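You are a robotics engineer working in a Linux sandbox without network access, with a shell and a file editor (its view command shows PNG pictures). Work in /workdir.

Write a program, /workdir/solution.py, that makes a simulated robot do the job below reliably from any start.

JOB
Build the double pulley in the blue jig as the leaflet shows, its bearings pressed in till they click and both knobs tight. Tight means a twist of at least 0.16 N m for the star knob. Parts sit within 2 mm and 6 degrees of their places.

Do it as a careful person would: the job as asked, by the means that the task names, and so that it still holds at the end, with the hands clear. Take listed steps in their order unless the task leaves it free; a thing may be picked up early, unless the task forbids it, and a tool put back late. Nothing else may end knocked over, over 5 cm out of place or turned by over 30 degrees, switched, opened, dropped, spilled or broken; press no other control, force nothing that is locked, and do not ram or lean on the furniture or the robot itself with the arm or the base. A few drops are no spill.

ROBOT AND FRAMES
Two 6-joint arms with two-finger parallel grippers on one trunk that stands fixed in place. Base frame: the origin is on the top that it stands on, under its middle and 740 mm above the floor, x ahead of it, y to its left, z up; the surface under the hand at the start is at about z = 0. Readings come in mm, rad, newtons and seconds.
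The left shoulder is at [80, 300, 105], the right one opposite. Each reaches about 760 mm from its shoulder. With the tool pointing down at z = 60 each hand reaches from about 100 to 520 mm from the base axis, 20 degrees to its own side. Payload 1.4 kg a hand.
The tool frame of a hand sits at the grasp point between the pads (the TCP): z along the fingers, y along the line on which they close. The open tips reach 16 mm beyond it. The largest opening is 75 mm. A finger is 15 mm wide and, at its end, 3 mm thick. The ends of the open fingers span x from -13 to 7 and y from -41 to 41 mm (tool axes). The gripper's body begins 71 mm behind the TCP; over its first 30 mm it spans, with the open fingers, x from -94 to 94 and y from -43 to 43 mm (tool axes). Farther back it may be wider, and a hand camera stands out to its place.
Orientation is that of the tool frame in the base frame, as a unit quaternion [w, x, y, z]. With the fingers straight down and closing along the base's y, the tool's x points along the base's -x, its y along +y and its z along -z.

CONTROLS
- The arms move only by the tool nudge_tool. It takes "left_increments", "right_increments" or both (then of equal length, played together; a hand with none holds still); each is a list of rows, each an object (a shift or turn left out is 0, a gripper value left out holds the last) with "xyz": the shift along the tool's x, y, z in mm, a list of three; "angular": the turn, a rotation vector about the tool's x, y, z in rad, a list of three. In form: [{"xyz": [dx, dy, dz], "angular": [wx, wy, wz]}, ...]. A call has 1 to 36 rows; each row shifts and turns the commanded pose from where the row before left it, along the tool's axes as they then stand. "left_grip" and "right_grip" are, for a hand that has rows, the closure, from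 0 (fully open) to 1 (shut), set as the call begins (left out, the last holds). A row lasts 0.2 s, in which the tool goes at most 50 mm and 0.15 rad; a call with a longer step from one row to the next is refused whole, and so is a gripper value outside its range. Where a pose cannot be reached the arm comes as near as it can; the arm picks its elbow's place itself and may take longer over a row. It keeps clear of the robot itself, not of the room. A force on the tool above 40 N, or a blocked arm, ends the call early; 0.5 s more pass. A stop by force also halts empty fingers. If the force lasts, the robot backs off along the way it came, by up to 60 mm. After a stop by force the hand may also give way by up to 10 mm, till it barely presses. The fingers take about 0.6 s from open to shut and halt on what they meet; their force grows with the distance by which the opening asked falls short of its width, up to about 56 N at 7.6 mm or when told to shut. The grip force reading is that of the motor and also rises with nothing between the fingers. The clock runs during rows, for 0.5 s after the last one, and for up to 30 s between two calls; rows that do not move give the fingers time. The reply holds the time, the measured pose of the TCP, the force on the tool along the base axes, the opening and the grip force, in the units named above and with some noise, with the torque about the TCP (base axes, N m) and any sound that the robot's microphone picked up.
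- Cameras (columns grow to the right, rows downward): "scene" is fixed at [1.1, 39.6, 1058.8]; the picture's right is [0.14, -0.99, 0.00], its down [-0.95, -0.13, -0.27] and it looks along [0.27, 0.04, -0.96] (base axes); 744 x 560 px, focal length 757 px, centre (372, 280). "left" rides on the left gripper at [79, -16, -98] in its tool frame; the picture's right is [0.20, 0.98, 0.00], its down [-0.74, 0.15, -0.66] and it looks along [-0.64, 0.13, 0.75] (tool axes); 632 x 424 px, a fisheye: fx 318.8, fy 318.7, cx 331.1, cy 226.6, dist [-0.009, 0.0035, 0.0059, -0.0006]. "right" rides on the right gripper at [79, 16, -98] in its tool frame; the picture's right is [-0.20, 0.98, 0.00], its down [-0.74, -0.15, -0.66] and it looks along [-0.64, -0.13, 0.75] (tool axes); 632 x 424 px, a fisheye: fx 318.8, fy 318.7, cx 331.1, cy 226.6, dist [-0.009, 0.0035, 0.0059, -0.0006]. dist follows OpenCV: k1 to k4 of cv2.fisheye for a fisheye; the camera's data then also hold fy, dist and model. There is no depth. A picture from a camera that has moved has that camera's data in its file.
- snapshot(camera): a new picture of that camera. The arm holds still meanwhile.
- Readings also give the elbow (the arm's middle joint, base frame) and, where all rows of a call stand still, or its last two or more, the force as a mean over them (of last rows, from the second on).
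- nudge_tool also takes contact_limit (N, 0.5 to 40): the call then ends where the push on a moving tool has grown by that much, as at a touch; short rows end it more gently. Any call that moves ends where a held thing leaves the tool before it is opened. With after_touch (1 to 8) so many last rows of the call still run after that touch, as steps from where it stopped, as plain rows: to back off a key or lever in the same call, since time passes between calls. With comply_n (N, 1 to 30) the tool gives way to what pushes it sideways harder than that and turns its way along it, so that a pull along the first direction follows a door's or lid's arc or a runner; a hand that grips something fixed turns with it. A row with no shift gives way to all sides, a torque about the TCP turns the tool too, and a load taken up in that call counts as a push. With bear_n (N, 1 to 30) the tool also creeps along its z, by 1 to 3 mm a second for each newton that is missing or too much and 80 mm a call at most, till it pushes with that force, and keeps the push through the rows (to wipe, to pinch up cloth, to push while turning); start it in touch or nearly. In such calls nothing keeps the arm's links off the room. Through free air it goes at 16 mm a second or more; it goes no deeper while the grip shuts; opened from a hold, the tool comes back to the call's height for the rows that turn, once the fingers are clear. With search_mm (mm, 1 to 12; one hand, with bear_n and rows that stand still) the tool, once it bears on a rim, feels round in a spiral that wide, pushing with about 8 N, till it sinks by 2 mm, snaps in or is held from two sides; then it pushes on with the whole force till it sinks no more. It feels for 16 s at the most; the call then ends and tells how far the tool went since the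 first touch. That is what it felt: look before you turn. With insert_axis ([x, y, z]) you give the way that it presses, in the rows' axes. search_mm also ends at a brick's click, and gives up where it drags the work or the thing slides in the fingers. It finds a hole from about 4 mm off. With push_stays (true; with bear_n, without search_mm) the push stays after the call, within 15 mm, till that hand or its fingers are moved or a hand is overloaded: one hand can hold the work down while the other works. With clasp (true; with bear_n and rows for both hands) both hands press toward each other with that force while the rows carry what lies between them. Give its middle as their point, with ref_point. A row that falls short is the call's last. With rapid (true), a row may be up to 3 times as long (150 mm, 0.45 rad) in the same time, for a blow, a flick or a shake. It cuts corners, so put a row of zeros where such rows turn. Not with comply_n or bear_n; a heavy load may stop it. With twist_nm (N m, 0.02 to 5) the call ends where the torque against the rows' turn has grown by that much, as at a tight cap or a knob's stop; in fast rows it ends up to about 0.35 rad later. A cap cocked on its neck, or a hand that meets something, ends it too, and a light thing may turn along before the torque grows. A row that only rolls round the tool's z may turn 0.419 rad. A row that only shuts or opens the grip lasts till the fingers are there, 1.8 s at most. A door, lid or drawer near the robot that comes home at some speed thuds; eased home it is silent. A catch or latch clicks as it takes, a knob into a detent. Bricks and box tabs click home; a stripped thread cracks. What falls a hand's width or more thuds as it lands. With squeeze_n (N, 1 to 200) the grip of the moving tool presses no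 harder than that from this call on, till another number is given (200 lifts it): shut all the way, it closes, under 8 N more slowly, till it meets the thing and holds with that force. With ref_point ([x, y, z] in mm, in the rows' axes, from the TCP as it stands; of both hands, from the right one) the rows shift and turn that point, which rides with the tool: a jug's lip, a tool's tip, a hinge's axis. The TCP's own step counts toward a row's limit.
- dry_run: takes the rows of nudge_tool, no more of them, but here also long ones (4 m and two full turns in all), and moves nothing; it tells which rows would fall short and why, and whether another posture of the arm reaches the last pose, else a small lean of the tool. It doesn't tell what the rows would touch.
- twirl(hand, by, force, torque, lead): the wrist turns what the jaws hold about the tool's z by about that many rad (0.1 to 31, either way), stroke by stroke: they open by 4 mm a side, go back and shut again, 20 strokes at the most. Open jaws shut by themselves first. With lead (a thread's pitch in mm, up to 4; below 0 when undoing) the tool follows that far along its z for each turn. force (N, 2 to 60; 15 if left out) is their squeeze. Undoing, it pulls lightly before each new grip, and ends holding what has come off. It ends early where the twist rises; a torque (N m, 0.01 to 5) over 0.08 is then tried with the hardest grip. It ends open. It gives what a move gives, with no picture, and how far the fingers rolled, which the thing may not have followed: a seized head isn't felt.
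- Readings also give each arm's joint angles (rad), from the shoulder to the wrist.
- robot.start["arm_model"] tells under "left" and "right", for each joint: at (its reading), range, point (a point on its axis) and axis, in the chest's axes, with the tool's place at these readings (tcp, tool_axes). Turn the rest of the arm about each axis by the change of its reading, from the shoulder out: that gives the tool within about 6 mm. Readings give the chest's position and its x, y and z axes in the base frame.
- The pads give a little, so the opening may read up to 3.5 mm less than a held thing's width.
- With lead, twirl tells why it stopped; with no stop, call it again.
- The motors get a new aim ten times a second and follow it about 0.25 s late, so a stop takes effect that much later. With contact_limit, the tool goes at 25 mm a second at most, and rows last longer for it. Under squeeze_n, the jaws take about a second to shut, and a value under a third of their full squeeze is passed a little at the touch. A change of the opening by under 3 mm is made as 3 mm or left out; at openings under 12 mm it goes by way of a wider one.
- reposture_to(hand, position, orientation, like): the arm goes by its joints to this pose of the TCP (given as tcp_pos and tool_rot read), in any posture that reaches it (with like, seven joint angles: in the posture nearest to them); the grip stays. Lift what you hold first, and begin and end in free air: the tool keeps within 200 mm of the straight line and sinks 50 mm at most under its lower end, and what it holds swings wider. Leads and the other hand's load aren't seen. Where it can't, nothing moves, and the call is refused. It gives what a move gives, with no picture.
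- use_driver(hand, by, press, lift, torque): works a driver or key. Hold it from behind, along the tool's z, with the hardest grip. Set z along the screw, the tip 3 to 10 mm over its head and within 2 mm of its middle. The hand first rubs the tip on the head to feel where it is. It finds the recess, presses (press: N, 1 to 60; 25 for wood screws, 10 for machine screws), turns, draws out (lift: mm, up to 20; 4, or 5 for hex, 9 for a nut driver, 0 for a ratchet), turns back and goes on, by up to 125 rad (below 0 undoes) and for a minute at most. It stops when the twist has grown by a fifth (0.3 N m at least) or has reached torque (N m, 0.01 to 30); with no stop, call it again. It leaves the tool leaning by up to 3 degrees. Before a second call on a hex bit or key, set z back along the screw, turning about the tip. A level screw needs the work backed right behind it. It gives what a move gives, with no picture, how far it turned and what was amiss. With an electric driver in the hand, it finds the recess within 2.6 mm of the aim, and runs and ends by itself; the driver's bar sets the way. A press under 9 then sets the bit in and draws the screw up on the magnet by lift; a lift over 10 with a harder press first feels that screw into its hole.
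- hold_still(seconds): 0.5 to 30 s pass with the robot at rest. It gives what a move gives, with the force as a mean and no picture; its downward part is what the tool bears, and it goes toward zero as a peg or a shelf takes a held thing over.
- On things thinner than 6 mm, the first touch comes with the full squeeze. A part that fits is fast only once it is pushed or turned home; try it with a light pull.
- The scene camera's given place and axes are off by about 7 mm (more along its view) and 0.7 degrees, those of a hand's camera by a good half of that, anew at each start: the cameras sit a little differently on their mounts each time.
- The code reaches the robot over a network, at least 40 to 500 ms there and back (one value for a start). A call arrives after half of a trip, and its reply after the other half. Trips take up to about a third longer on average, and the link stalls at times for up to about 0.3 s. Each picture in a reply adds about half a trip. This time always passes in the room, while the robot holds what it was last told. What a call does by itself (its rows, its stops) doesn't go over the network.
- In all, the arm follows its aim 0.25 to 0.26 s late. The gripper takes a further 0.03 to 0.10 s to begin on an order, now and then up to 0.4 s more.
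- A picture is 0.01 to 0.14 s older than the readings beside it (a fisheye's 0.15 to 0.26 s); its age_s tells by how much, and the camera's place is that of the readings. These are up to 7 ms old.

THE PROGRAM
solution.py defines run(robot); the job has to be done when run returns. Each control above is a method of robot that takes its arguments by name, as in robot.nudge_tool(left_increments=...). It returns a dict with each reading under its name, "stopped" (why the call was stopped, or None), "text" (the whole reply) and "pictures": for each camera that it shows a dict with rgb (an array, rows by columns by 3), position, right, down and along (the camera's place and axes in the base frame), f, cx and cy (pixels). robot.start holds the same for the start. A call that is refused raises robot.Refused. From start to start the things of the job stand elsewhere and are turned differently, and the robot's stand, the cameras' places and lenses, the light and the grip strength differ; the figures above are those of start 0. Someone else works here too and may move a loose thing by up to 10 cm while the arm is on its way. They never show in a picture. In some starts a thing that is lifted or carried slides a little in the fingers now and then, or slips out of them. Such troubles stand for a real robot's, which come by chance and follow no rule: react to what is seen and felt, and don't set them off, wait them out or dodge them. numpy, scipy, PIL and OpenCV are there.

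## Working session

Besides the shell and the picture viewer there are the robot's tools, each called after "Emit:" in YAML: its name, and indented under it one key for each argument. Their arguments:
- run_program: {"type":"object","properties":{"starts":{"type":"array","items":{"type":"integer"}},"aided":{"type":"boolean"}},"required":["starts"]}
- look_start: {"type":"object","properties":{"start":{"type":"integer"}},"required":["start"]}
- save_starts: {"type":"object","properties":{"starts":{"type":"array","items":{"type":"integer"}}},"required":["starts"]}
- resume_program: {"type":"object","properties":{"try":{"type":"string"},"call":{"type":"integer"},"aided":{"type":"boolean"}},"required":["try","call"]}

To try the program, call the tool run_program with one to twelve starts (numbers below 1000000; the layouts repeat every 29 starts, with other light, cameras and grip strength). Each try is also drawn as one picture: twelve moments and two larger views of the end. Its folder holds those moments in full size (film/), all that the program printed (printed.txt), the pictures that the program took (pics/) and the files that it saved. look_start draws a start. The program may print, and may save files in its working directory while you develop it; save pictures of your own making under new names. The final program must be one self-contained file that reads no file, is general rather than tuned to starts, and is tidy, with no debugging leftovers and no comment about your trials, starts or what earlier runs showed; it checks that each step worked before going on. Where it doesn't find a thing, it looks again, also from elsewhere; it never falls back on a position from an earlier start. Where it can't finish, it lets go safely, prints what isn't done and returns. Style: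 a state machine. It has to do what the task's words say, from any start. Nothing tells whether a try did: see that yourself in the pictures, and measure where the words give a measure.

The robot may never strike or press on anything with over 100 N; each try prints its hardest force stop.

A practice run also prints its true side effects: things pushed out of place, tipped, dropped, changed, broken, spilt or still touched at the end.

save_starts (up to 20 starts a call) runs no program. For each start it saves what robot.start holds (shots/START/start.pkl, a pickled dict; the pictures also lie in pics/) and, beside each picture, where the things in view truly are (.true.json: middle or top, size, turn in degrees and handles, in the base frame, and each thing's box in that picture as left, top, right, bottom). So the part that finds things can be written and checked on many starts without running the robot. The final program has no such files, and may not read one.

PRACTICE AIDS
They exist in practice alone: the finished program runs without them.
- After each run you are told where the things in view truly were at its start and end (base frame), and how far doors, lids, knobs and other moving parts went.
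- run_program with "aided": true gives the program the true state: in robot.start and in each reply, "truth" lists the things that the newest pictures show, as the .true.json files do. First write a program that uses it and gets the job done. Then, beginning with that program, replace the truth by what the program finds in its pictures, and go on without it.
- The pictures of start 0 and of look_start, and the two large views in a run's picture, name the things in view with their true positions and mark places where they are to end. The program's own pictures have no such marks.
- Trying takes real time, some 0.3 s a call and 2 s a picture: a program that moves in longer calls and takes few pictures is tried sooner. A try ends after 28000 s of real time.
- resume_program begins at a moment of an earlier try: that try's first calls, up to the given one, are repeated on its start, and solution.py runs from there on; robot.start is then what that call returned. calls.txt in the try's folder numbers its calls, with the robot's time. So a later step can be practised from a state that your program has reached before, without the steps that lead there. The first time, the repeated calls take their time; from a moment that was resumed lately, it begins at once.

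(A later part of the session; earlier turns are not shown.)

```bash
cd /workdir && cat src/00*.py src/10_geometry.py src/20_picture.py src/25_fingers.py 2>/dev/null
```

```text
import numpy as np
import cv2
from scipy.spatial.transform import Rotation

# ----------------------------------------------------------------------------
# Poses and kinematics. Lengths are in mm, angles in rad, poses are 4 x 4.
# ----------------------------------------------------------------------------

SIDES = {'left': 1.0, 'right': -1.0}
DOWN = np.diag([-1.0, 1.0, -1.0])
UP = np.array([0.0, 0.0, 1.0])
JOINT_LOW = np.array([-2.5, -1.536, -1.536, -3.1, -1.536, -2.059])
JOINT_HIGH = np.array([2.5, 2.059, 1.483, -0.035, 1.536, 2.059])
LINKS = np.array([[20, 0, 0], [0, 0, 264], [245, 0, 60], [0, 0, -74], [0, 0, 0], [-44, 0, -166.3]])
AXES = (2, 1, 1, 1, 0, 2)


def spin(axis, angle):
    """Rotation matrices about a coordinate axis, for one angle or many."""
    c, s = np.cos(angle), np.sin(angle)
    i, j = (axis + 1) % 3, (axis + 2) % 3
    rot = np.zeros(np.shape(angle) + (3, 3))
    rot[..., axis, axis] = 1.0
    rot[..., i, i] = rot[..., j, j] = c
    rot[..., j, i], rot[..., i, j] = s, -s
    return rot


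def from_rotvec(vec):
    return Rotation.from_rotvec(vec).as_matrix()


def to_rotvec(rot):
    return Rotation.from_matrix(rot).as_rotvec()


def pose(place=(0.0, 0.0, 0.0), rot=np.eye(3)):
    place, rot = np.asarray(place, float), np.asarray(rot, float)
    out = np.zeros(np.broadcast_shapes(place.shape[:-1], rot.shape[:-2]) + (4, 4))
    out[..., :3, :3], out[..., :3, 3], out[..., 3, 3] = rot, place, 1.0
    return out


def flat_pose(x, y, yaw=0.0, z=0.0):
    return pose((x, y, z), spin(2, yaw))


def small_pose(six):
    """The pose for a shift and a rotation vector."""
    return pose(six[:3], from_rotvec(six[3:]))


def shifted(frame, by):
    return pose(frame[..., :3, 3] + by, frame[..., :3, :3])


def inverse(frame):
    return np.linalg.inv(frame)


def apply(frame, points):
    """Points in a frame (or in each of many frames), in its parent's axes."""
    place = frame[:3, 3] if frame.ndim == 2 else frame[..., None, :3, 3]
    return np.asarray(points, float) @ np.swapaxes(frame[..., :3, :3], -1, -2) + place


def yaw_of(frame):
    return np.arctan2(frame[1, 0], frame[0, 0])


def tool_rot(yaw, pitch=0.0):
    """Fingers down, closing level; pitch leans them away from the camera."""
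    return spin(2, yaw) @ spin(1, -np.asarray(pitch)) @ DOWN


def wrap(angle, period=2 * np.pi):
    return (angle + period / 2) % period - period / 2


def norm(vec):
    return np.linalg.norm(vec, axis=-1)


def ramp(x, low, high):
    return np.clip((x - low) / (high - low), 0.0, 1.0)


def shoulder(side):
    return np.array([60.0, 300.0 * SIDES[side], 105.0])


def chain(side, joints):
    """The joints' places and axes, and the tool's pose, by the arm's drawing."""
    joints = np.asarray(joints, float)
    place, rot = shoulder(side) + 0 * joints[..., :3], np.eye(3)
    places, axes = [], []
    for k, axis in enumerate(AXES):
        rot = rot @ spin(axis, joints[..., k])
        places.append(place)
        axes.append(rot[..., axis])
        place = place + rot @ LINKS[k]
    return np.stack(places, -2), np.stack(axes, -2), pose(place, rot @ DOWN)


def forward(side, joints):
    return chain(side, joints)[2]


def backward(side, tool):
    """The joint angles for tool poses; NaN where the arm is too short."""
    rot = tool[..., :3, :3] @ DOWN
    wrist = tool[..., :3, 3] - rot @ LINKS[5] - shoulder(side)
    swing = np.arctan2(wrist[..., 1], wrist[..., 0])
    rest = spin(2, -swing) @ rot
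    lean = np.arcsin(np.clip(-rest[..., 1, 2], -1, 1))
    slope = np.arctan2(rest[..., 0, 2], rest[..., 2, 2])
    roll = np.arctan2(rest[..., 1, 0], rest[..., 1, 1])
    out = np.hypot(wrist[..., 0], wrist[..., 1]) - 20 + 74 * np.sin(slope)
    high = wrist[..., 2] + 74 * np.cos(slope)
    upper, lower, span = 264.0, np.hypot(245, 60), np.hypot(out, high)
    cosine = (upper ** 2 + span ** 2 - lower ** 2) / (2 * upper * span)
    lift = np.arctan2(out, high) - np.arccos(np.where(np.abs(cosine) < 1, cosine, np.nan))
    fore = np.arctan2(60, 245) - np.arctan2(high - upper * np.cos(lift), out - upper * np.sin(lift))
    return np.stack([swing, lift, fore - lift, slope - fore, lean, roll], -1)


def joint_room(joints):
    """How far the joints are from their ends; below 0 out of reach."""
    room = np.minimum(joints - JOINT_LOW, JOINT_HIGH - joints)
    room[..., 2] = np.minimum(room[..., 2], joints[..., 2] + 1.1)
    return np.nan_to_num(room.min(-1), nan=-1.0)


def gravity_torques(side, joints):
    """Roughly what the arm's weight puts on each joint, in N m."""
    places, axes, tool = chain(side, joints)
    at = [places[..., k, :] for k in range(6)]
    masses = ((1.2, (at[1] + at[2]) / 2, 1), (1.0, (at[2] + at[3]) / 2, 2), (0.45, at[3], 2),
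              (0.4, at[4], 3), (0.8, at[5] + 60 * tool[..., :3, 2], 5))
    torques = np.zeros(np.shape(joints))
    for mass, centre, last in masses:
        torque = (np.cross(centre[..., None, :] - places, -9.81e-3 * mass * UP) * axes).sum(-1)
        torques[..., :last + 1] += torque[..., :last + 1]
    return torques


def least_squares(residuals, guess, rounds=6, robust=None):
    """Gauss-Newton; with robust, residuals far over that size count little."""
    x = np.array(guess, float)
    for _ in range(rounds):
        now = residuals(x)
        slopes = np.stack([(residuals(x + step) - now) / 1e-4 for step in 1e-4 * np.eye(len(x))], 1)
        weights = 1 / (1 + (now / robust) ** 2) if robust is not None else np.ones(len(now))
        weighted = slopes * weights[:, None]
        x = x - np.linalg.solve(weighted.T @ slopes + 1e-9 * np.eye(len(x)), weighted.T @ now)
    return x


# ----------------------------------------------------------------------------
# Pictures: lens, colours, and fitting outlines to edges.
# ----------------------------------------------------------------------------

class Colours:
    """How much each of some white-balanced pixels looks like each material, from 0 to 1."""

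    def __init__(self, rgb):
        lifted = rgb + 0.06
        self.value = rgb.mean(-1) / 0.89
        self.red = np.log(lifted[..., 0] / lifted[..., 1])
        self.blue = np.log(lifted[..., 2] / lifted[..., 1])

    def __getitem__(self, names):
        return np.max([getattr(self, 'is_' + name)() for name in names.split()], 0)

    def is_any(self):
        return np.ones_like(self.value)

    def is_table(self):
        green = -(self.red + self.blue) / 2
        return (ramp(green, 0.07, 0.12) * ramp(-self.red, 0.02, 0.09) * ramp(-self.blue, -0.03, 0.03)
                * ramp(-green, -0.45, -0.35) * ramp(self.value, 0.25, 0.38))

    def is_jig(self):
        return ramp(self.blue, 0.12, 0.22) * ramp(self.blue - self.red, 0.3, 0.45)

    def is_paint(self):
        return ramp(self.red, 0.35, 0.55) * ramp(self.blue + 0.2 * self.red, -0.15, 0.0)

    def is_seal(self):
        return (ramp(self.red, 0.22, 0.4) * ramp(-self.blue - 0.25 * self.red, 0.0, 0.12)
                * ramp(self.blue + 1.3 * self.red, -0.1, 0.1))

    def is_brass(self):
        return ramp(-self.blue - 1.3 * np.maximum(self.red, 0.1), 0.12, 0.3) * ramp(self.red, -0.08, 0.04)

    def is_glare(self):
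        return ramp(self.value, 1.45, 1.7) * ramp(self.red, -0.15, -0.08)

    def is_wood(self):
        return ramp(self.red, 0.06, 0.14) * ramp(-self.blue, 0.1, 0.2) * ramp(-self.red, -0.6, -0.5)

    def is_grey(self):
        green = -(self.red + self.blue) / 2
        return (ramp(-green, -0.11, -0.05) * ramp(-self.red, -0.2, -0.12) * ramp(self.blue, -0.2, -0.12)
                * ramp(self.red - self.blue, -0.42, -0.3))

    def is_black(self):
        return np.maximum(self.is_grey() * ramp(-self.value, -0.85, -0.65),
                          ramp(-self.value, -0.3, -0.2) * ramp(self.blue, -0.4, -0.25) * ramp(-self.red, -0.4, -0.25))

    def is_white(self):
        return self.is_grey() * ramp(self.value, 0.75, 1.0)

    def is_steel(self):
        return self.is_grey() * ramp(self.value, 0.3, 0.42)


class Picture:
    """A camera's picture, white-balanced on the green table, with the camera's pose."""

    def __init__(self, data):
        self.focal = np.array([data['f'], data.get('fy', data['f'])])
        self.centre = np.array([data['cx'], data['cy']])
        self.dist = data.get('dist') if data.get('model') == 'fisheye' else None
        axes = np.array([data['right'], data['down'], data['along']], float).T
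        self.pose = pose(data['position'], Rotation.from_matrix(axes).as_matrix())
        self.raw = np.asarray(data['rgb'], np.uint8)
        sparse = self.raw[::3, ::3].astype(np.float32)
        green = (sparse[..., 1] > 1.1 * sparse[..., 0]) & (sparse[..., 1] > 1.03 * sparse[..., 2]) & (sparse[..., 1] > 45)
        table = np.median(sparse[green], 0) if green.sum() > 200 else np.array([96, 120, 103])
        self.gain = (np.array([0.8, 1.0, 0.86]) / table).astype(np.float32)
        self.hidden = np.zeros(self.raw.shape[:2], np.uint8)
        self.joints = None

    def bend(self, angle):
        square = angle * angle
        k = self.dist
        return 1 + square * (k[0] + square * (k[1] + square * (k[2] + square * k[3])))

    def project(self, points, camera=None):
        """The pixels of points in the base frame."""
        camera = self.pose if camera is None else camera
        local = (np.asarray(points, float) - camera[:3, 3]) @ camera[:3, :3]
        return self.project_local(local)

    def project_local(self, local):
        if self.dist is None:
            return local[..., :2] / np.maximum(local[..., 2:], 1e-3) * self.focal + self.centre
        radius = norm(local[..., :2]) + 1e-9
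        angle = np.arctan2(radius, local[..., 2])
        return local[..., :2] * (angle * self.bend(np.minimum(angle, 1.4)) / radius)[..., None] * self.focal + self.centre

    def rays(self, pixels):
        """The directions in which pixels look, in the camera's axes."""
        flat = (np.asarray(pixels, float) - self.centre) / self.focal
        radius = norm(flat) + 1e-9
        angle = np.arctan(radius)
        if self.dist is not None:
            for _ in range(5):
                angle = radius / self.bend(angle)
        return np.concatenate([flat * (np.sin(angle) / radius)[..., None], np.cos(angle)[..., None]], -1)

    def on_level(self, pixels, height):
        """Where pixels' rays meet the level of this height."""
        rays = self.rays(pixels) @ self.pose[:3, :3].T
        return self.pose[:3, 3] + rays * (height - self.pose[2, 3]) / np.minimum(rays[..., 2:], -1e-3)

    def sample(self, image, pixels):
        grid = np.asarray(pixels, np.float32)
        count = grid[..., 0].size
        padded = np.zeros((-(-count // 512) * 512 + 512, 2), np.float32)
        padded[:count] = grid.reshape(-1, 2)
        values = cv2.remap(image, padded.reshape(-1, 512, 2), None, cv2.INTER_LINEAR, borderValue=0)
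        return values.reshape((len(padded),) + image.shape[2:])[:count].reshape(grid.shape[:-1] + image.shape[2:])

    def rgb(self, blur=0.0):
        image = self.raw.astype(np.float32) * self.gain
        return cv2.GaussianBlur(image, (0, 0), blur) if blur else image

    def open_view(self):
        """1 where the picture shows the room, 0 at its border, the lens's rim and the fingers."""
        view = 1.0 - self.hidden.astype(np.float32)
        view[[0, 1, -2, -1]] = view[:, [0, 1, -2, -1]] = 0
        if self.dist is not None:
            rows, columns = np.indices(view.shape)
            view[np.hypot(columns - self.centre[0], rows - self.centre[1]) > 338] = 0
        return view


class Outline:
    """Points on a thing's edges, each with its outward direction and the materials at both sides."""

    def __init__(self):
        self.points, self.along, self.outward = np.zeros((3, 0, 3))
        self.sides = np.zeros(0, object)

    def add(self, points, along, outward, inside, outside, keep=slice(None)):
        points = np.asarray(points, float)
        self.points = np.vstack([self.points, points[keep]])
        self.along = np.vstack([self.along, np.broadcast_to(along, points.shape)[keep]])
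        self.outward = np.vstack([self.outward, np.broadcast_to(outward, points.shape)[keep]])
        self.sides = np.concatenate([self.sides, [inside + '|' + outside] * len(points[keep])])
        return self

    def circle(self, radius, height, material, beside, hole=False, keep=None, count=48, centre=(0, 0)):
        """The rim of a disc or of a hole; keep chooses among its outward directions."""
        out = ring(1.0, 0.0, count)
        chosen = slice(None) if keep is None else keep(out)
        return self.add(radius * out + [*centre, height], np.cross(UP, out), -out if hole else out,
                        material, beside, chosen)

    def line(self, start, end, outward, material, beside, count):
        along = np.subtract(end, start) / norm(np.subtract(end, start))
        return self.add(np.linspace(start, end, count), along, outward, material, beside)

    def include(self, other, frame):
        self.points = np.vstack([self.points, apply(frame, other.points)])
        self.along = np.vstack([self.along, other.along @ frame[:3, :3].T])
        self.outward = np.vstack([self.outward, other.outward @ frame[:3, :3].T])
        self.sides = np.concatenate([self.sides, other.sides])
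        return self


def ring(radius, height, count=24):
    angles = (np.arange(count) + 0.5) * 2 * np.pi / count
    return np.stack([radius * np.cos(angles), radius * np.sin(angles), np.full(count, float(height))], 1)


def find_edges(picture, image, view, outline, local, reach, gap):
    """For an outline at a pose in the camera's frame: the nearest fitting edges, their normals, and which were found."""
    pixels = picture.project_local(apply(local, outline.points))
    along = picture.project_local(apply(local, outline.points + 0.1 * outline.along)) - pixels
    outward = picture.project_local(apply(local, outline.points + 0.1 * outline.outward)) - pixels
    along /= norm(along)[:, None] + 1e-12
    normals = along[:, ::-1] * [1, -1]
    normals *= np.where((normals * outward).sum(1) < 0, -1, 1)[:, None]
    pad = int(2 * gap)
    steps = np.arange(-int(2 * reach) - pad - 1, int(2 * reach) + pad + 2) / 2
    line = pixels[:, None] + normals[:, None] * steps[None, :, None]
    profile = np.mean([picture.sample(image, line + k * along[:, None]) for k in (-1.5, -0.5, 0.5, 1.5)], 0)
    shown = picture.sample(view, line) > 0.99
    colours = Colours(profile)
    contrast = np.zeros(profile.shape[:2])
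    for sides in set(outline.sides):
        inside, outside = sides.split('|')
        rows = outline.sides == sides
        material, value = colours[inside][rows], colours.value[rows] + 0.05
        lighter = np.roll(value, -pad, 1) / np.roll(value, pad, 1)
        if outside == 'other':
            beside = 1 - 0.9 * np.roll(material, -pad, 1)
        elif outside in ('lighter', 'darker'):
            beside = ramp(lighter if outside == 'lighter' else 1 / lighter, 1.05, 1.3)
        else:
            beside = np.roll(colours[outside][rows], -pad, 1)
        contrast[rows] = np.roll(material, pad, 1) * beside
    contrast *= np.roll(shown, pad, 1) & np.roll(shown, -pad, 1)
    contrast[:, :pad + 1] = contrast[:, -pad - 1:] = 0
    step = np.roll(profile, -pad, 1) - np.roll(profile, pad, 1)
    slope = np.roll(profile, -1, 1) - np.roll(profile, 1, 1)
    strength = np.maximum((slope * step).sum(-1) / (norm(step) + 1e-6), 0)
    score = contrast * strength * np.exp(-0.5 * (steps / (1.2 * reach)) ** 2)
    best = np.clip(score.argmax(1), 3, len(steps) - 4)
    rows = np.arange(len(best))
    found = (contrast[rows, best] > 0.2) & (strength[rows, best] > 0.012)
    near = strength[rows[:, None], best[:, None] + np.arange(-3, 4)] ** 3 + 1e-15
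    offsets = steps[best] + 0.5 * (near @ np.arange(-3, 4)) / near.sum(1)
    return pixels + normals * offsets[:, None], normals, found, shown[:, len(steps) // 2]


class Fit:
    """An outline fitted to a picture. place(x) is its pose in the camera's frame; x stays near 0 by spread."""

    def __init__(self, picture, outline, place, spread, reaches, gap=2.0, guess=None):
        image, view = picture.rgb(), picture.open_view()
        spread = np.asarray(spread, float)
        self.x = np.zeros(len(spread)) if guess is None else guess
        for reach in reaches:
            edges, normals, found, shown = find_edges(picture, image, view, outline, place(self.x), reach, gap)
            noise = max(0.4, reach / 6)

            def residuals(x):
                pixels = picture.project_local(apply(place(x), outline.points[found]))
                misses = ((pixels - edges[found]) * normals[found]).sum(1)
                return np.concatenate([misses / noise, 2 * x / spread])

            robust = np.concatenate([np.full(found.sum(), 1.2), np.full(len(spread), 6.0)])
            self.x = least_squares(residuals, self.x, 4, robust)
        self.local = place(self.x)
        self.pose = picture.pose @ self.local
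        self.misses = ((picture.project_local(apply(self.local, outline.points)) - edges) * normals).sum(1)
        self.good = found & (np.abs(self.misses) < 1.0)
        self.share = self.good.sum() / max(shown.sum(), 0.5 * len(shown))
        self.merit = (found * np.exp(-(self.misses / 0.8) ** 2)).sum() / max(shown.sum(), 0.5 * len(shown))
        self.edges, self.outline = edges, outline


# ----------------------------------------------------------------------------
# The fingers, as the hand's camera sees them. The hand's frame has the tool's
# axes; the fingertips' ends lie TIP beyond its origin.
# ----------------------------------------------------------------------------

TIP = 16.0
PAD_HALF = 6.4
FINGER = {'tip': (6.4, -0.1, 16), 'tip back': (6.4, 2.8, 16), 'far tip': (-6.4, -0.1, 15.5), 'knee': (6.4, 7.6, -11),
          'back': (6.5, 24.9, -53), 'root back': (6.5, 26, -80), 'root': (6.4, 3.5, -80),
          'far root': (-52, 2, -80), 'far': (-52, 1.9, -37)}


def finger_corners(sign, opening):
    return {name: (np.array(corner) + [0, opening / 2, 0]) * [1, sign, 1] for name, corner in FINGER.items()}


def fit_fingers(picture, mount, opening):
    """The open fingers in a picture; mount is the camera's rough pose in the hand's frame."""
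    outline = Outline()
    for sign in (-1, 1):
        corners = finger_corners(sign, opening)
        for start, end, first, last, outward, count in (
                ('tip back', 'knee', 0.12, 0.88, (0, sign, 0), 10), ('knee', 'back', 0.1, 0.7, (0, sign, 0), 10),
                ('far tip', 'far', 0.06, 0.7, (0, -sign, 0), 12), ('tip', 'far tip', 0.3, 0.8, UP, 4)):
            span = corners[end] - corners[start]
            outline.line(corners[start] + first * span, corners[start] + last * span, outward, 'black', 'other', count)
    start = inverse(mount)
    return Fit(picture, outline, lambda x: start @ pose(x), [5.0] * 3, (30, 14, 6, 3), 2.5)


def hide_fingers(picture, mount, opening):
    picture.hidden[int(0.84 * len(picture.hidden)):] = 1
    for sign in (-1, 1):
        corners = finger_corners(sign, opening)
        for face in (('tip', 'tip back', 'knee', 'back', 'root back', 'root'), ('tip', 'far tip', 'far', 'far root', 'root')):
            rim = np.vstack([np.linspace(corners[a], corners[b], 6) for a, b in zip(face, face[1:] + face[:1])])
            polygon = [np.round(picture.project(rim, mount)).astype(np.int32)]
            cv2.fillPoly(picture.hidden, polygon, 1)
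            cv2.polylines(picture.hidden, polygon, True, 1, 4)
```

```bash
cd /workdir && cat src/27_plan.py src/30_jig.py src/35_parts.py src/40_model.py
```

```text
class Plan:
    """A picture as a map of the table: what materials it shows over each cell, at any height."""

    def __init__(self, picture, low, high, cell):
        self.picture, self.cell = picture, cell
        self.cells = self.grid(low, high, cell)
        self.colours, self.view = Colours(picture.rgb(0.8)), picture.open_view()
        self.materials, self.levels = {}, {}

    @staticmethod
    def grid(low, high, cell):
        return np.stack(np.meshgrid(*[np.arange(a, b, cell) for a, b in zip(low, high)], indexing='ij'), -1)

    def level(self, height):
        if height not in self.levels:
            points = np.dstack([self.cells, np.full(self.cells.shape[:2], height)])
            pixels = self.picture.project(points).astype(np.float32)
            self.levels[height] = pixels, cv2.remap(self.view, pixels, None, cv2.INTER_LINEAR)
        return self.levels[height]

    def layer(self, material, height, unseen):
        """How much each cell shows the material; cells out of view get the value unseen."""
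        if material not in self.materials:
            self.materials[material] = self.colours[material].astype(np.float32)
        pixels, seen = self.level(height)
        return cv2.remap(self.materials[material], pixels, None, cv2.INTER_LINEAR) * seen + unseen * (1 - seen)

    def mean(self, layer, reach, shape):
        """For each cell, the layer's mean over the offsets (x, y) at which shape holds."""
        steps = np.arange(-np.ceil(reach / self.cell), np.ceil(reach / self.cell) + 1) * self.cell
        kernel = shape(*np.meshgrid(steps, steps, indexing='ij')).astype(np.float32)
        return cv2.filter2D(layer, -1, kernel / kernel.sum(), borderType=cv2.BORDER_REPLICATE)

    def ring(self, material, height, inner, outer, unseen=0.3):
        return self.mean(self.layer(material, height, unseen), outer,
                         lambda x, y: (np.hypot(x, y) >= inner) & (np.hypot(x, y) <= outer))

    def slabs(self, material, height, half, margin, yaws):
        """For each yaw and cell, how well a box of the material, with none of it around, fits there."""
        layer, scores = self.layer(material, height, 0.35), []
        for yaw in yaws:
            def beyond(x, y):
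                return np.maximum(np.abs(x * np.cos(yaw) + y * np.sin(yaw)) - half[0],
                                  np.abs(y * np.cos(yaw) - x * np.sin(yaw)) - half[1])
            reach = norm(half) + 1.5 * margin
            inside = self.mean(layer, reach, lambda x, y: beyond(x, y) < 0)
            around = self.mean(layer, reach, lambda x, y: (beyond(x, y) > 2) & (beyond(x, y) < margin))
            scores.append(inside * (1 - around))
        return np.array(scores)

    def peaks(self, score, least, apart, most=4):
        """The best cells of a score: its value, the place and the index."""
        score, found = score.copy(), []
        while len(found) < most and score.max() > least:
            index = np.unravel_index(score.argmax(), score.shape)
            found.append((float(score[index]), self.cells[index], index))
            score[norm(self.cells - self.cells[index]) < apart] = 0
        return found


# ----------------------------------------------------------------------------
# The jig. Its frame lies on the table under its middle, x away from the robot.
# ----------------------------------------------------------------------------

JIG_HALF = np.array([41.95, 100.0])
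JIG_TOP = 8.1
COLLAR_TOP = 14.4
AXLES = np.array([[0.0, 40.0, 0.0], [0.0, -40.0, 0.0]])
JIG_CORNERS = np.array([[x * JIG_HALF[0], y * JIG_HALF[1], JIG_TOP] for x, y in ((1, 1), (-1, 1), (-1, -1), (1, -1))])
HEX_FLATS = ring(1.0, 0.0, 6)


def jig_outline(eye, inner_edges, collars):
    """The jig's edges as seen from a point in its frame; the first 96 points are its silhouette, side by side."""
    outline, facing = Outline(), []
    for start, end in zip(JIG_CORNERS, np.roll(JIG_CORNERS, -1, 0)):
        along = (end - start) / norm(end - start)
        outward = np.cross(along, UP)
        slope = (eye - start) @ outward / eye[2]
        drop = JIG_TOP * UP * (slope > 0)
        outline.line(start + 4 * along - drop, end - 4 * along - drop, outward, 'jig', 'table', 24)
        if slope > 0.3 and inner_edges:
            facing.append((start + 4 * along - 0.1 * outward, end - 4 * along - 0.1 * outward, outward, 16))
    for axle in AXLES if collars else ():
        for outward in HEX_FLATS:
            middle, along = axle + 15.0 * outward + COLLAR_TOP * UP, 5 * np.cross(UP, outward)
            if (eye - middle) @ outward > 0.35 * eye[2]:
                facing.append((middle - along, middle + along, outward, 5))
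    for start, end, outward, count in facing:
        outline.line(start, end, outward, 'jig', 'darker', count)
    return outline


def fit_jig(picture, jig, shift, turn, reaches, collars=True, cover=None):
    """The jig in a picture, if it may be so far off its pose; cover is the outline of what lies on top."""
    start, cover = inverse(picture.pose) @ jig, cover or Outline()
    eye, spread = apply(inverse(jig), picture.pose[:3, 3]), [shift] * 3 + [turn] * 3
    outline = jig_outline(eye, False, False).include(cover, pose())
    fit = Fit(picture, outline, lambda x: start @ small_pose(x), spread, reaches, 2.5)
    outline = jig_outline(inverse(fit.local)[:3, 3], True, collars).include(cover, pose())
    fit = Fit(picture, outline, lambda x: start @ small_pose(x), spread, (2, 2), 1.5, fit.x)
    fit.sides = fit.good[:96].reshape(4, 24).sum(1)
    return fit


def find_jig(picture):
    """The jig's fit in a picture from a roughly known place, or None."""
    plan = Plan(picture, (60, -400), (620, 400), 5.0)
    yaws = np.radians(np.arange(-90, 90, 7.5))
    scores = plan.slabs('jig', JIG_TOP, JIG_HALF, 20, yaws) * ramp(plan.ring('table', 0, 60, 125, 0.6), 0.1, 0.6)
    for _, place, index in plan.peaks(scores.max(0), 0.35, 100, 2):
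        jig = flat_pose(*place, yaws[scores[(slice(None), *index)].argmax()])
        fit = fit_jig(picture, jig, 12, 0.06, (20, 12, 7, 4))
        if fit.sides.min() >= 6 and fit.sides.sum() >= 50 and fit.pose[2, 2] > 0.98 and abs(fit.pose[2, 3]) < 50:
            return fit
    return None


# ----------------------------------------------------------------------------
# The parts. A part's frame lies in the middle of its underside, z up.
# ----------------------------------------------------------------------------

class Kind:
    """A kind of part: its measures, how it shows on a map of the table, and its edges."""

    name = ''
    radius = height = 0.0
    rests_at = floor = 0.0
    period = None
    least_score = 0.25
    least_share = 0.55
    level_spread = 1.0
    press_opening = press_level = 0.0

    def score(self, plan):
        """For each cell, how much the map looks like this part standing there."""
        raise NotImplementedError

    def outline(self, eye):
        """The part's edges as seen from a point in its frame."""
        raise NotImplementedError

    def underside(self):
        return ring(self.radius, 0.0, 8)

    def guesses(self, plan):
        return [(score, flat_pose(*place, 0.0, self.rests_at))
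                for score, place, _ in plan.peaks(self.score(plan), self.least_score, 1.5 * self.radius)]

    def fit(self, picture, part, spread, reaches, pivot=None):
        """The part in a picture, if it may be off its pose by spread: shifts and turns in the pivot's axes."""
        pivot, spread = part if pivot is None else pivot, np.array(spread, float)
        before, after = inverse(picture.pose) @ pivot, inverse(pivot) @ part
        free = np.eye(6)[(spread > 0) & ((np.arange(6) < 5) | (self.period is not None))]
        outline = self.outline(inverse(before @ after)[:3, 3])
        return Fit(picture, outline, lambda x: before @ small_pose(x @ free) @ after, free @ spread, reaches, 1.5)

    def grip(self, yaw, pitch):
        """The hand's poses in the part's frame when it grips the part."""
        rot, sine, cosine = tool_rot(yaw, pitch), np.sin(pitch), np.cos(pitch)
        corner_level = self.tip_level + 2 * PAD_HALF * np.maximum(-sine, 0)
        rise = self.touch_level - corner_level
        inset = np.where(pitch > 0, np.clip(0.5 * rise / np.maximum(sine * cosine, 1e-3), 0, PAD_HALF), PAD_HALF)
        ahead = rise * sine / cosine - inset
        corner = np.stack([ahead * np.cos(yaw), ahead * np.sin(yaw), corner_level], -1)
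        return pose(corner - rot @ [PAD_HALF, 0, TIP], rot)


def facing(eye, least):
    """Chooses the outward directions that point toward an eye by more than least."""
    return lambda out: out[:, :2] @ eye[:2] > least * norm(eye[:2])


def averted(eye, least):
    return facing(-eye, least)


class Bolt(Kind):
    name, radius, height, period = 'axle bolt', 10.0, 51.0, np.pi / 3
    tip_level, touch_level, width, gape = 17.0, 24.0, 10.0, 30.0
    least_score, least_share = 0.25, 0.6

    def score(self, plan):
        head = ramp(plan.ring('steel', 6.4, 5, 8.5), 0.15, 0.7) * plan.ring('table', 3, 14, 19, 0.6)
        return head * plan.ring('grey black', 45, 0, 4) * (1 - 0.7 * plan.ring('grey black', 47, 10.5, 13.5))

    def outline(self, eye):
        outline = Outline()
        for outward in HEX_FLATS:
            if outward @ eye > -0.85 * norm(eye[:2]) or norm(eye[:2]) < 0.05 * eye[2]:
                middle, along = 8.5 * outward + 6.2 * UP, 3.4 * np.cross(UP, outward)
                outline.line(middle - along, middle + along, outward, 'steel', 'other', 5)
        across = np.cross(UP, eye) / norm(eye[:2])
        for outward in (across, -across):
            outline.line(4.9 * outward + 38 * UP, 4.9 * outward + 49 * UP, outward, 'grey black', 'other', 6)
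        return outline.circle(4.4, 50.8, 'grey black', 'other', keep=averted(eye, 0.4), count=20)


class Plate(Kind):
    name, radius, height, rests_at, period = 'side plate', 67.0, 3.0, 16.0, 2 * np.pi
    tip_level, touch_level, width, gape = -2.0, 1.5, 55.6, 72.0
    least_score, floor, level_spread = 0.5, None, 3.0
    press_opening, press_level = 6.0, 3.0
    holes = np.array([[40.0, 0, 0], [-40.0, 0, 0]])
    shape = np.array([27.8, 67.8, 67.8, 14.0, 5.4])

    def underside(self):
        return np.array([(x, y, 0.0) for x in (-66, -33, 0, 33, 66) for y in (-26, 26)])

    def guesses(self, plan):
        coarse = Plan(plan.picture, plan.cells[0, 0], plan.cells[-1, -1], 5.0)
        yaws = np.radians(np.arange(-180, 0, 7.5))
        scores = coarse.slabs('paint', 19, (64, 27), 12, yaws)
        return [(score, flat_pose(*place, yaws[scores[(slice(None), *index)].argmax()] + turn, self.rests_at))
                for score, place, index in coarse.peaks(scores.max(0), self.least_score, 55, 3) for turn in (0, np.pi)]

    def outline(self, eye):
        half, nose, tail, corner, hole = self.shape
        edge = Outline().circle(half, 3, 'paint', 'other', keep=lambda out: out[:, 0] > 0, count=32, centre=(nose - half, 0))
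        edge.line((-tail, corner - half + 2, 3), (-tail, half - corner - 2, 3), (-1, 0, 0), 'paint', 'other', 5)
        for sign in (-1, 1):
            edge.line((corner - tail, sign * half, 3), (nose - half, sign * half, 3), (0, sign, 0), 'paint', 'other', 16)
            edge.circle(corner, 3, 'paint', 'other', keep=lambda out: (out[:, 0] < 0) & (sign * out[:, 1] > 0),
                        count=24, centre=(corner - tail, sign * (half - corner)))
        edge.points[((eye - edge.points) * edge.outward).sum(1) > 0, 2] = 0
        for centre in self.holes:
            edge.circle(hole, 3, 'paint', 'other', True, facing(eye - centre, 0.0), 16, centre[:2])
        return edge


class Bush(Kind):
    name, radius, height = 'flanged bush', 13.0, 9.0
    tip_level, touch_level, width, gape = 4.6, 7.0, 15.0, 32.0
    level_spread, press_opening, press_level = 0.4, 19.0, 2.5
    shape = np.array([13.0, 2.5, 5.4, 8.5])

    def score(self, plan):
        flange = plan.ring('brass', 2, 8, 12) + 0.6 * plan.ring('glare', 2, 8, 12) * ramp(plan.ring('brass', 5, 0, 14), 0, 0.1)
        return flange * plan.ring('table', 0, 17, 22, 0.6)

    def outline(self, eye):
        rim, flange, hole, top = self.shape
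        outline = Outline().circle(rim, 0, 'brass glare', 'other', keep=facing(eye, 0))
        outline.circle(rim, flange, 'brass glare', 'other', keep=lambda out: averted(eye, 0)(out) & ~averted(eye, 0.85)(out))
        return outline.circle(hole, top, 'brass glare', 'darker', True, count=16)


class Wheel(Kind):
    name, radius, height = 'pulley wheel', 29.0, 16.0
    tip_level, touch_level, width, gape = 1.2, 9.0, 58.0, 75.0
    least_score, press_opening, press_level = 0.45, 45.0, 16.0
    shape = np.array([29.1, 14.2, 28.9, 0.0])

    def score(self, plan):
        return plan.ring('black', 16, 17, 27) * plan.ring('table', 8, 37, 44, 0.6)

    def outline(self, eye):
        rim, top, lower_rim, bottom = self.shape
        outline = Outline().circle(rim, top, 'black', 'other', keep=averted(eye, 0.05), count=64)
        return outline.circle(lower_rim, bottom, 'black', 'other', keep=facing(eye, 0.15), count=64)


class Bearing(Kind):
    name, radius, height = 'ball bearing', 14.5, 10.0
    tip_level, touch_level, width, gape = 4.0, 7.5, 29.0, 45.0
    press_opening, press_level = 18.0, 10.0
    shape = np.array([12.27, 7.95])

    def score(self, plan):
        return (plan.ring('seal', 10, 8.5, 12) * (1 - plan.ring('seal', 10, 0, 6)) * (1 - plan.ring('seal wood', 10, 15, 19))
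                * ramp(plan.ring('table', 5, 21, 26, 0.6), 0.1, 0.6))

    def outline(self, eye):
        return Outline().circle(self.shape[0], 10, 'seal', 'other', count=40).circle(self.shape[1], 10, 'seal', 'other', True, count=28)


class Spacer(Kind):
    name, radius, height = 'spacer', 10.0, 8.0
    tip_level, touch_level, width, gape = 1.5, 5.5, 20.0, 36.0
    level_spread, press_opening, press_level = 0.5, 14.5, 8.0
    shape = np.array([10.0, 5.3])

    def score(self, plan):
        return plan.ring('white', 8, 6, 9.5) * (1 - 0.9 * plan.ring('white', 8, 0, 3.5)) * plan.ring('table', 4, 16, 21, 0.6)

    def outline(self, eye):
        if norm(eye) > 175:
            return Outline().circle(self.shape[0], 8, 'white', 'darker', count=36).circle(self.shape[1], 8, 'white', 'darker', True, count=24)
        outline = Outline().circle(self.shape[0], 8, 'grey', 'any', keep=averted(eye, 0.2), count=40)
        return outline.circle(self.shape[0], 0, 'grey', 'any', keep=facing(eye, 0.3), count=40).circle(self.shape[1], 8, 'grey', 'any', True, count=24)


class Washer(Kind):
    name, radius, height, rests_at = 'washer', 13.5, 2.5, 16.0
    tip_level, touch_level, width, gape = -2.3, 1.3, 27.0, 37.0
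    floor, press_opening, press_level = 6.0, 18.0, 2.5
    shape = np.array([13.42, 5.5])

    def score(self, plan):
        return (plan.ring('steel glare', 18.5, 7.5, 12.5) * plan.ring('wood table', 12, 18, 22, 0.6)
                * ramp(plan.ring('wood', 8, 16, 26), 0.05, 0.3))

    def outline(self, eye):
        steel = 'steel glare' if norm(eye) > 175 else 'grey glare'
        return Outline().circle(self.shape[0], 2.5, steel, 'other', count=40).circle(self.shape[1], 2.5, steel, 'other', True, count=20)


class Knob(Kind):
    name, radius, height, period = 'star knob', 19.0, 21.0, 2 * np.pi / 5
    tip_level, touch_level, width, gape = 8.0, 15.0, 35.0, 52.0
    shape = np.array([8.8, 6.0, 20.5, 18.4, 20.0, 8.0, 3.8])

    def score(self, plan):
        return (ramp(plan.ring('brass glare', 21, 5.5, 8.5), 0.05, 0.5) * plan.ring('black', 17, 10.5, 14)
                * plan.ring('table', 10, 26, 32, 0.6))

    def outline(self, eye):
        insert, hole, top, lobe, high, low, tip = self.shape
        outline = Outline().circle(insert, top, 'brass glare', 'darker', count=28).circle(hole, top, 'brass glare', 'darker', True, count=16)
        for out in ring(1.0, 0.0, 5):
            for keep, level in ((averted(eye, 0.1), high), (facing(eye, 0.1), low)):
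                outline.circle(tip, level, 'black', 'other', keep=lambda normals: keep(normals) & (normals @ out > 0.4),
                               count=20, centre=(lobe - tip) * out[:2])
        return outline


BOLT, PLATE, BUSH, WHEEL, BEARING, SPACER, WASHER, KNOB = KINDS = (
    Bolt(), Plate(), Bush(), Wheel(), Bearing(), Spacer(), Washer(), Knob())


def settle(picture, kind, guess, reaches=(6, 3, 2)):
    """The best fit of a part that stands about at a guessed pose, whichever way it is turned."""
    turns = np.arange(-1, 2) * kind.period / 3 if kind in (BOLT, KNOB) else [0.0]
    fits = [kind.fit(picture, guess @ flat_pose(0, 0, turn), (5, 5, 0.5, 0, 0, 0.5), reaches) for turn in turns]
    return max(fits, key=lambda fit: fit.merit)


def find_parts(picture, kinds, middle, reach):
    """The parts that a picture shows within reach of a point: their kinds, scores and fits."""
    plan, found = Plan(picture, middle[:2] - reach, middle[:2] + reach, 2.0), []
    for kind in kinds:
        fits = [(score, settle(picture, kind, guess, (12, 6, 3, 2) if kind is PLATE else (5, 2)))
                for score, guess in kind.guesses(plan)]
        for score, fit in sorted(fits, key=lambda pair: -pair[1].merit):
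            if all(other is not kind or norm(fit.pose[:2, 3] - known.pose[:2, 3]) > 20 for other, _, known in found):
                found.append((kind, score, fit))
    return found


# ----------------------------------------------------------------------------
# Where a hand truly is, learnt from pictures of the jig.
# ----------------------------------------------------------------------------

class ArmModel:
    """The hand's true pose for read joint angles: offsets, sag and play of the joints, and the arm's seat."""

    SPREAD = np.concatenate([np.radians([4, 3, 3, 3, 3, 3]), np.radians([0.05, 0.08, 0.5, 1.2]), np.radians([0.15, 0.15]),
                             [25, 25, 1.5], [1.0, 1.0, 1.0], np.radians([0.4, 0.4, 0.4])])
    USUAL = np.concatenate([np.zeros(6), np.radians([0, 0, 0.75, 2.2]), np.radians([0.1, 0.03]), np.zeros(9)])

    def __init__(self, side, mount):
        self.side, self.mount = side, mount
        self.terms = self.USUAL.copy()
        self.sights = []

    def errors(self, joints, play, terms):
        errors = terms[:6] + 0 * joints
        errors[..., 1:5] += terms[6:10] * gravity_torques(self.side, joints)[..., 1:5]
        errors[..., [0, 5]] -= terms[10:12] * np.asarray(play)
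        return errors

    def hand(self, joints, play=(0, 0), terms=None):
        terms = self.terms if terms is None else terms
        tool = forward(self.side, joints + self.errors(joints, play, terms))
        return shifted(tool, terms[12:15]) @ small_pose(terms[15:])

    def joints(self, hand, play=(0, 0)):
        """The joint readings at which the hand is truly at these poses."""
        true = backward(self.side, shifted(hand @ inverse(small_pose(self.terms[15:])), -self.terms[12:15]))
        return true - self.errors(true - self.errors(true, play, self.terms), play, self.terms)

    def learn(self, picture, corners, seen):
        """Adds a picture in which points with known places were seen at these places in the camera's frame."""
        self.sights.append((picture.joints, picture.play, corners, seen))
        joints, play, corners, seen = (np.array(column) for column in zip(*self.sights))
        seen = seen / norm(seen)[..., None]

        def residuals(x):
            cameras = self.hand(joints, play, self.USUAL + x * self.SPREAD) @ self.mount
            local = apply(inverse(cameras), corners)
            return np.concatenate([(local / norm(local)[..., None] - seen).ravel() / 0.003, x])

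        robust = np.concatenate([np.full(seen.size, 3.0), np.full(len(self.SPREAD), 30.0)])
        x = least_squares(residuals, (self.terms - self.USUAL) / self.SPREAD, 4, robust if len(seen) > 3 else None)
        self.terms = self.USUAL + x * self.SPREAD
        self.misfit = residuals(x)[:seen.size].reshape(len(seen), -1).std(1)
```

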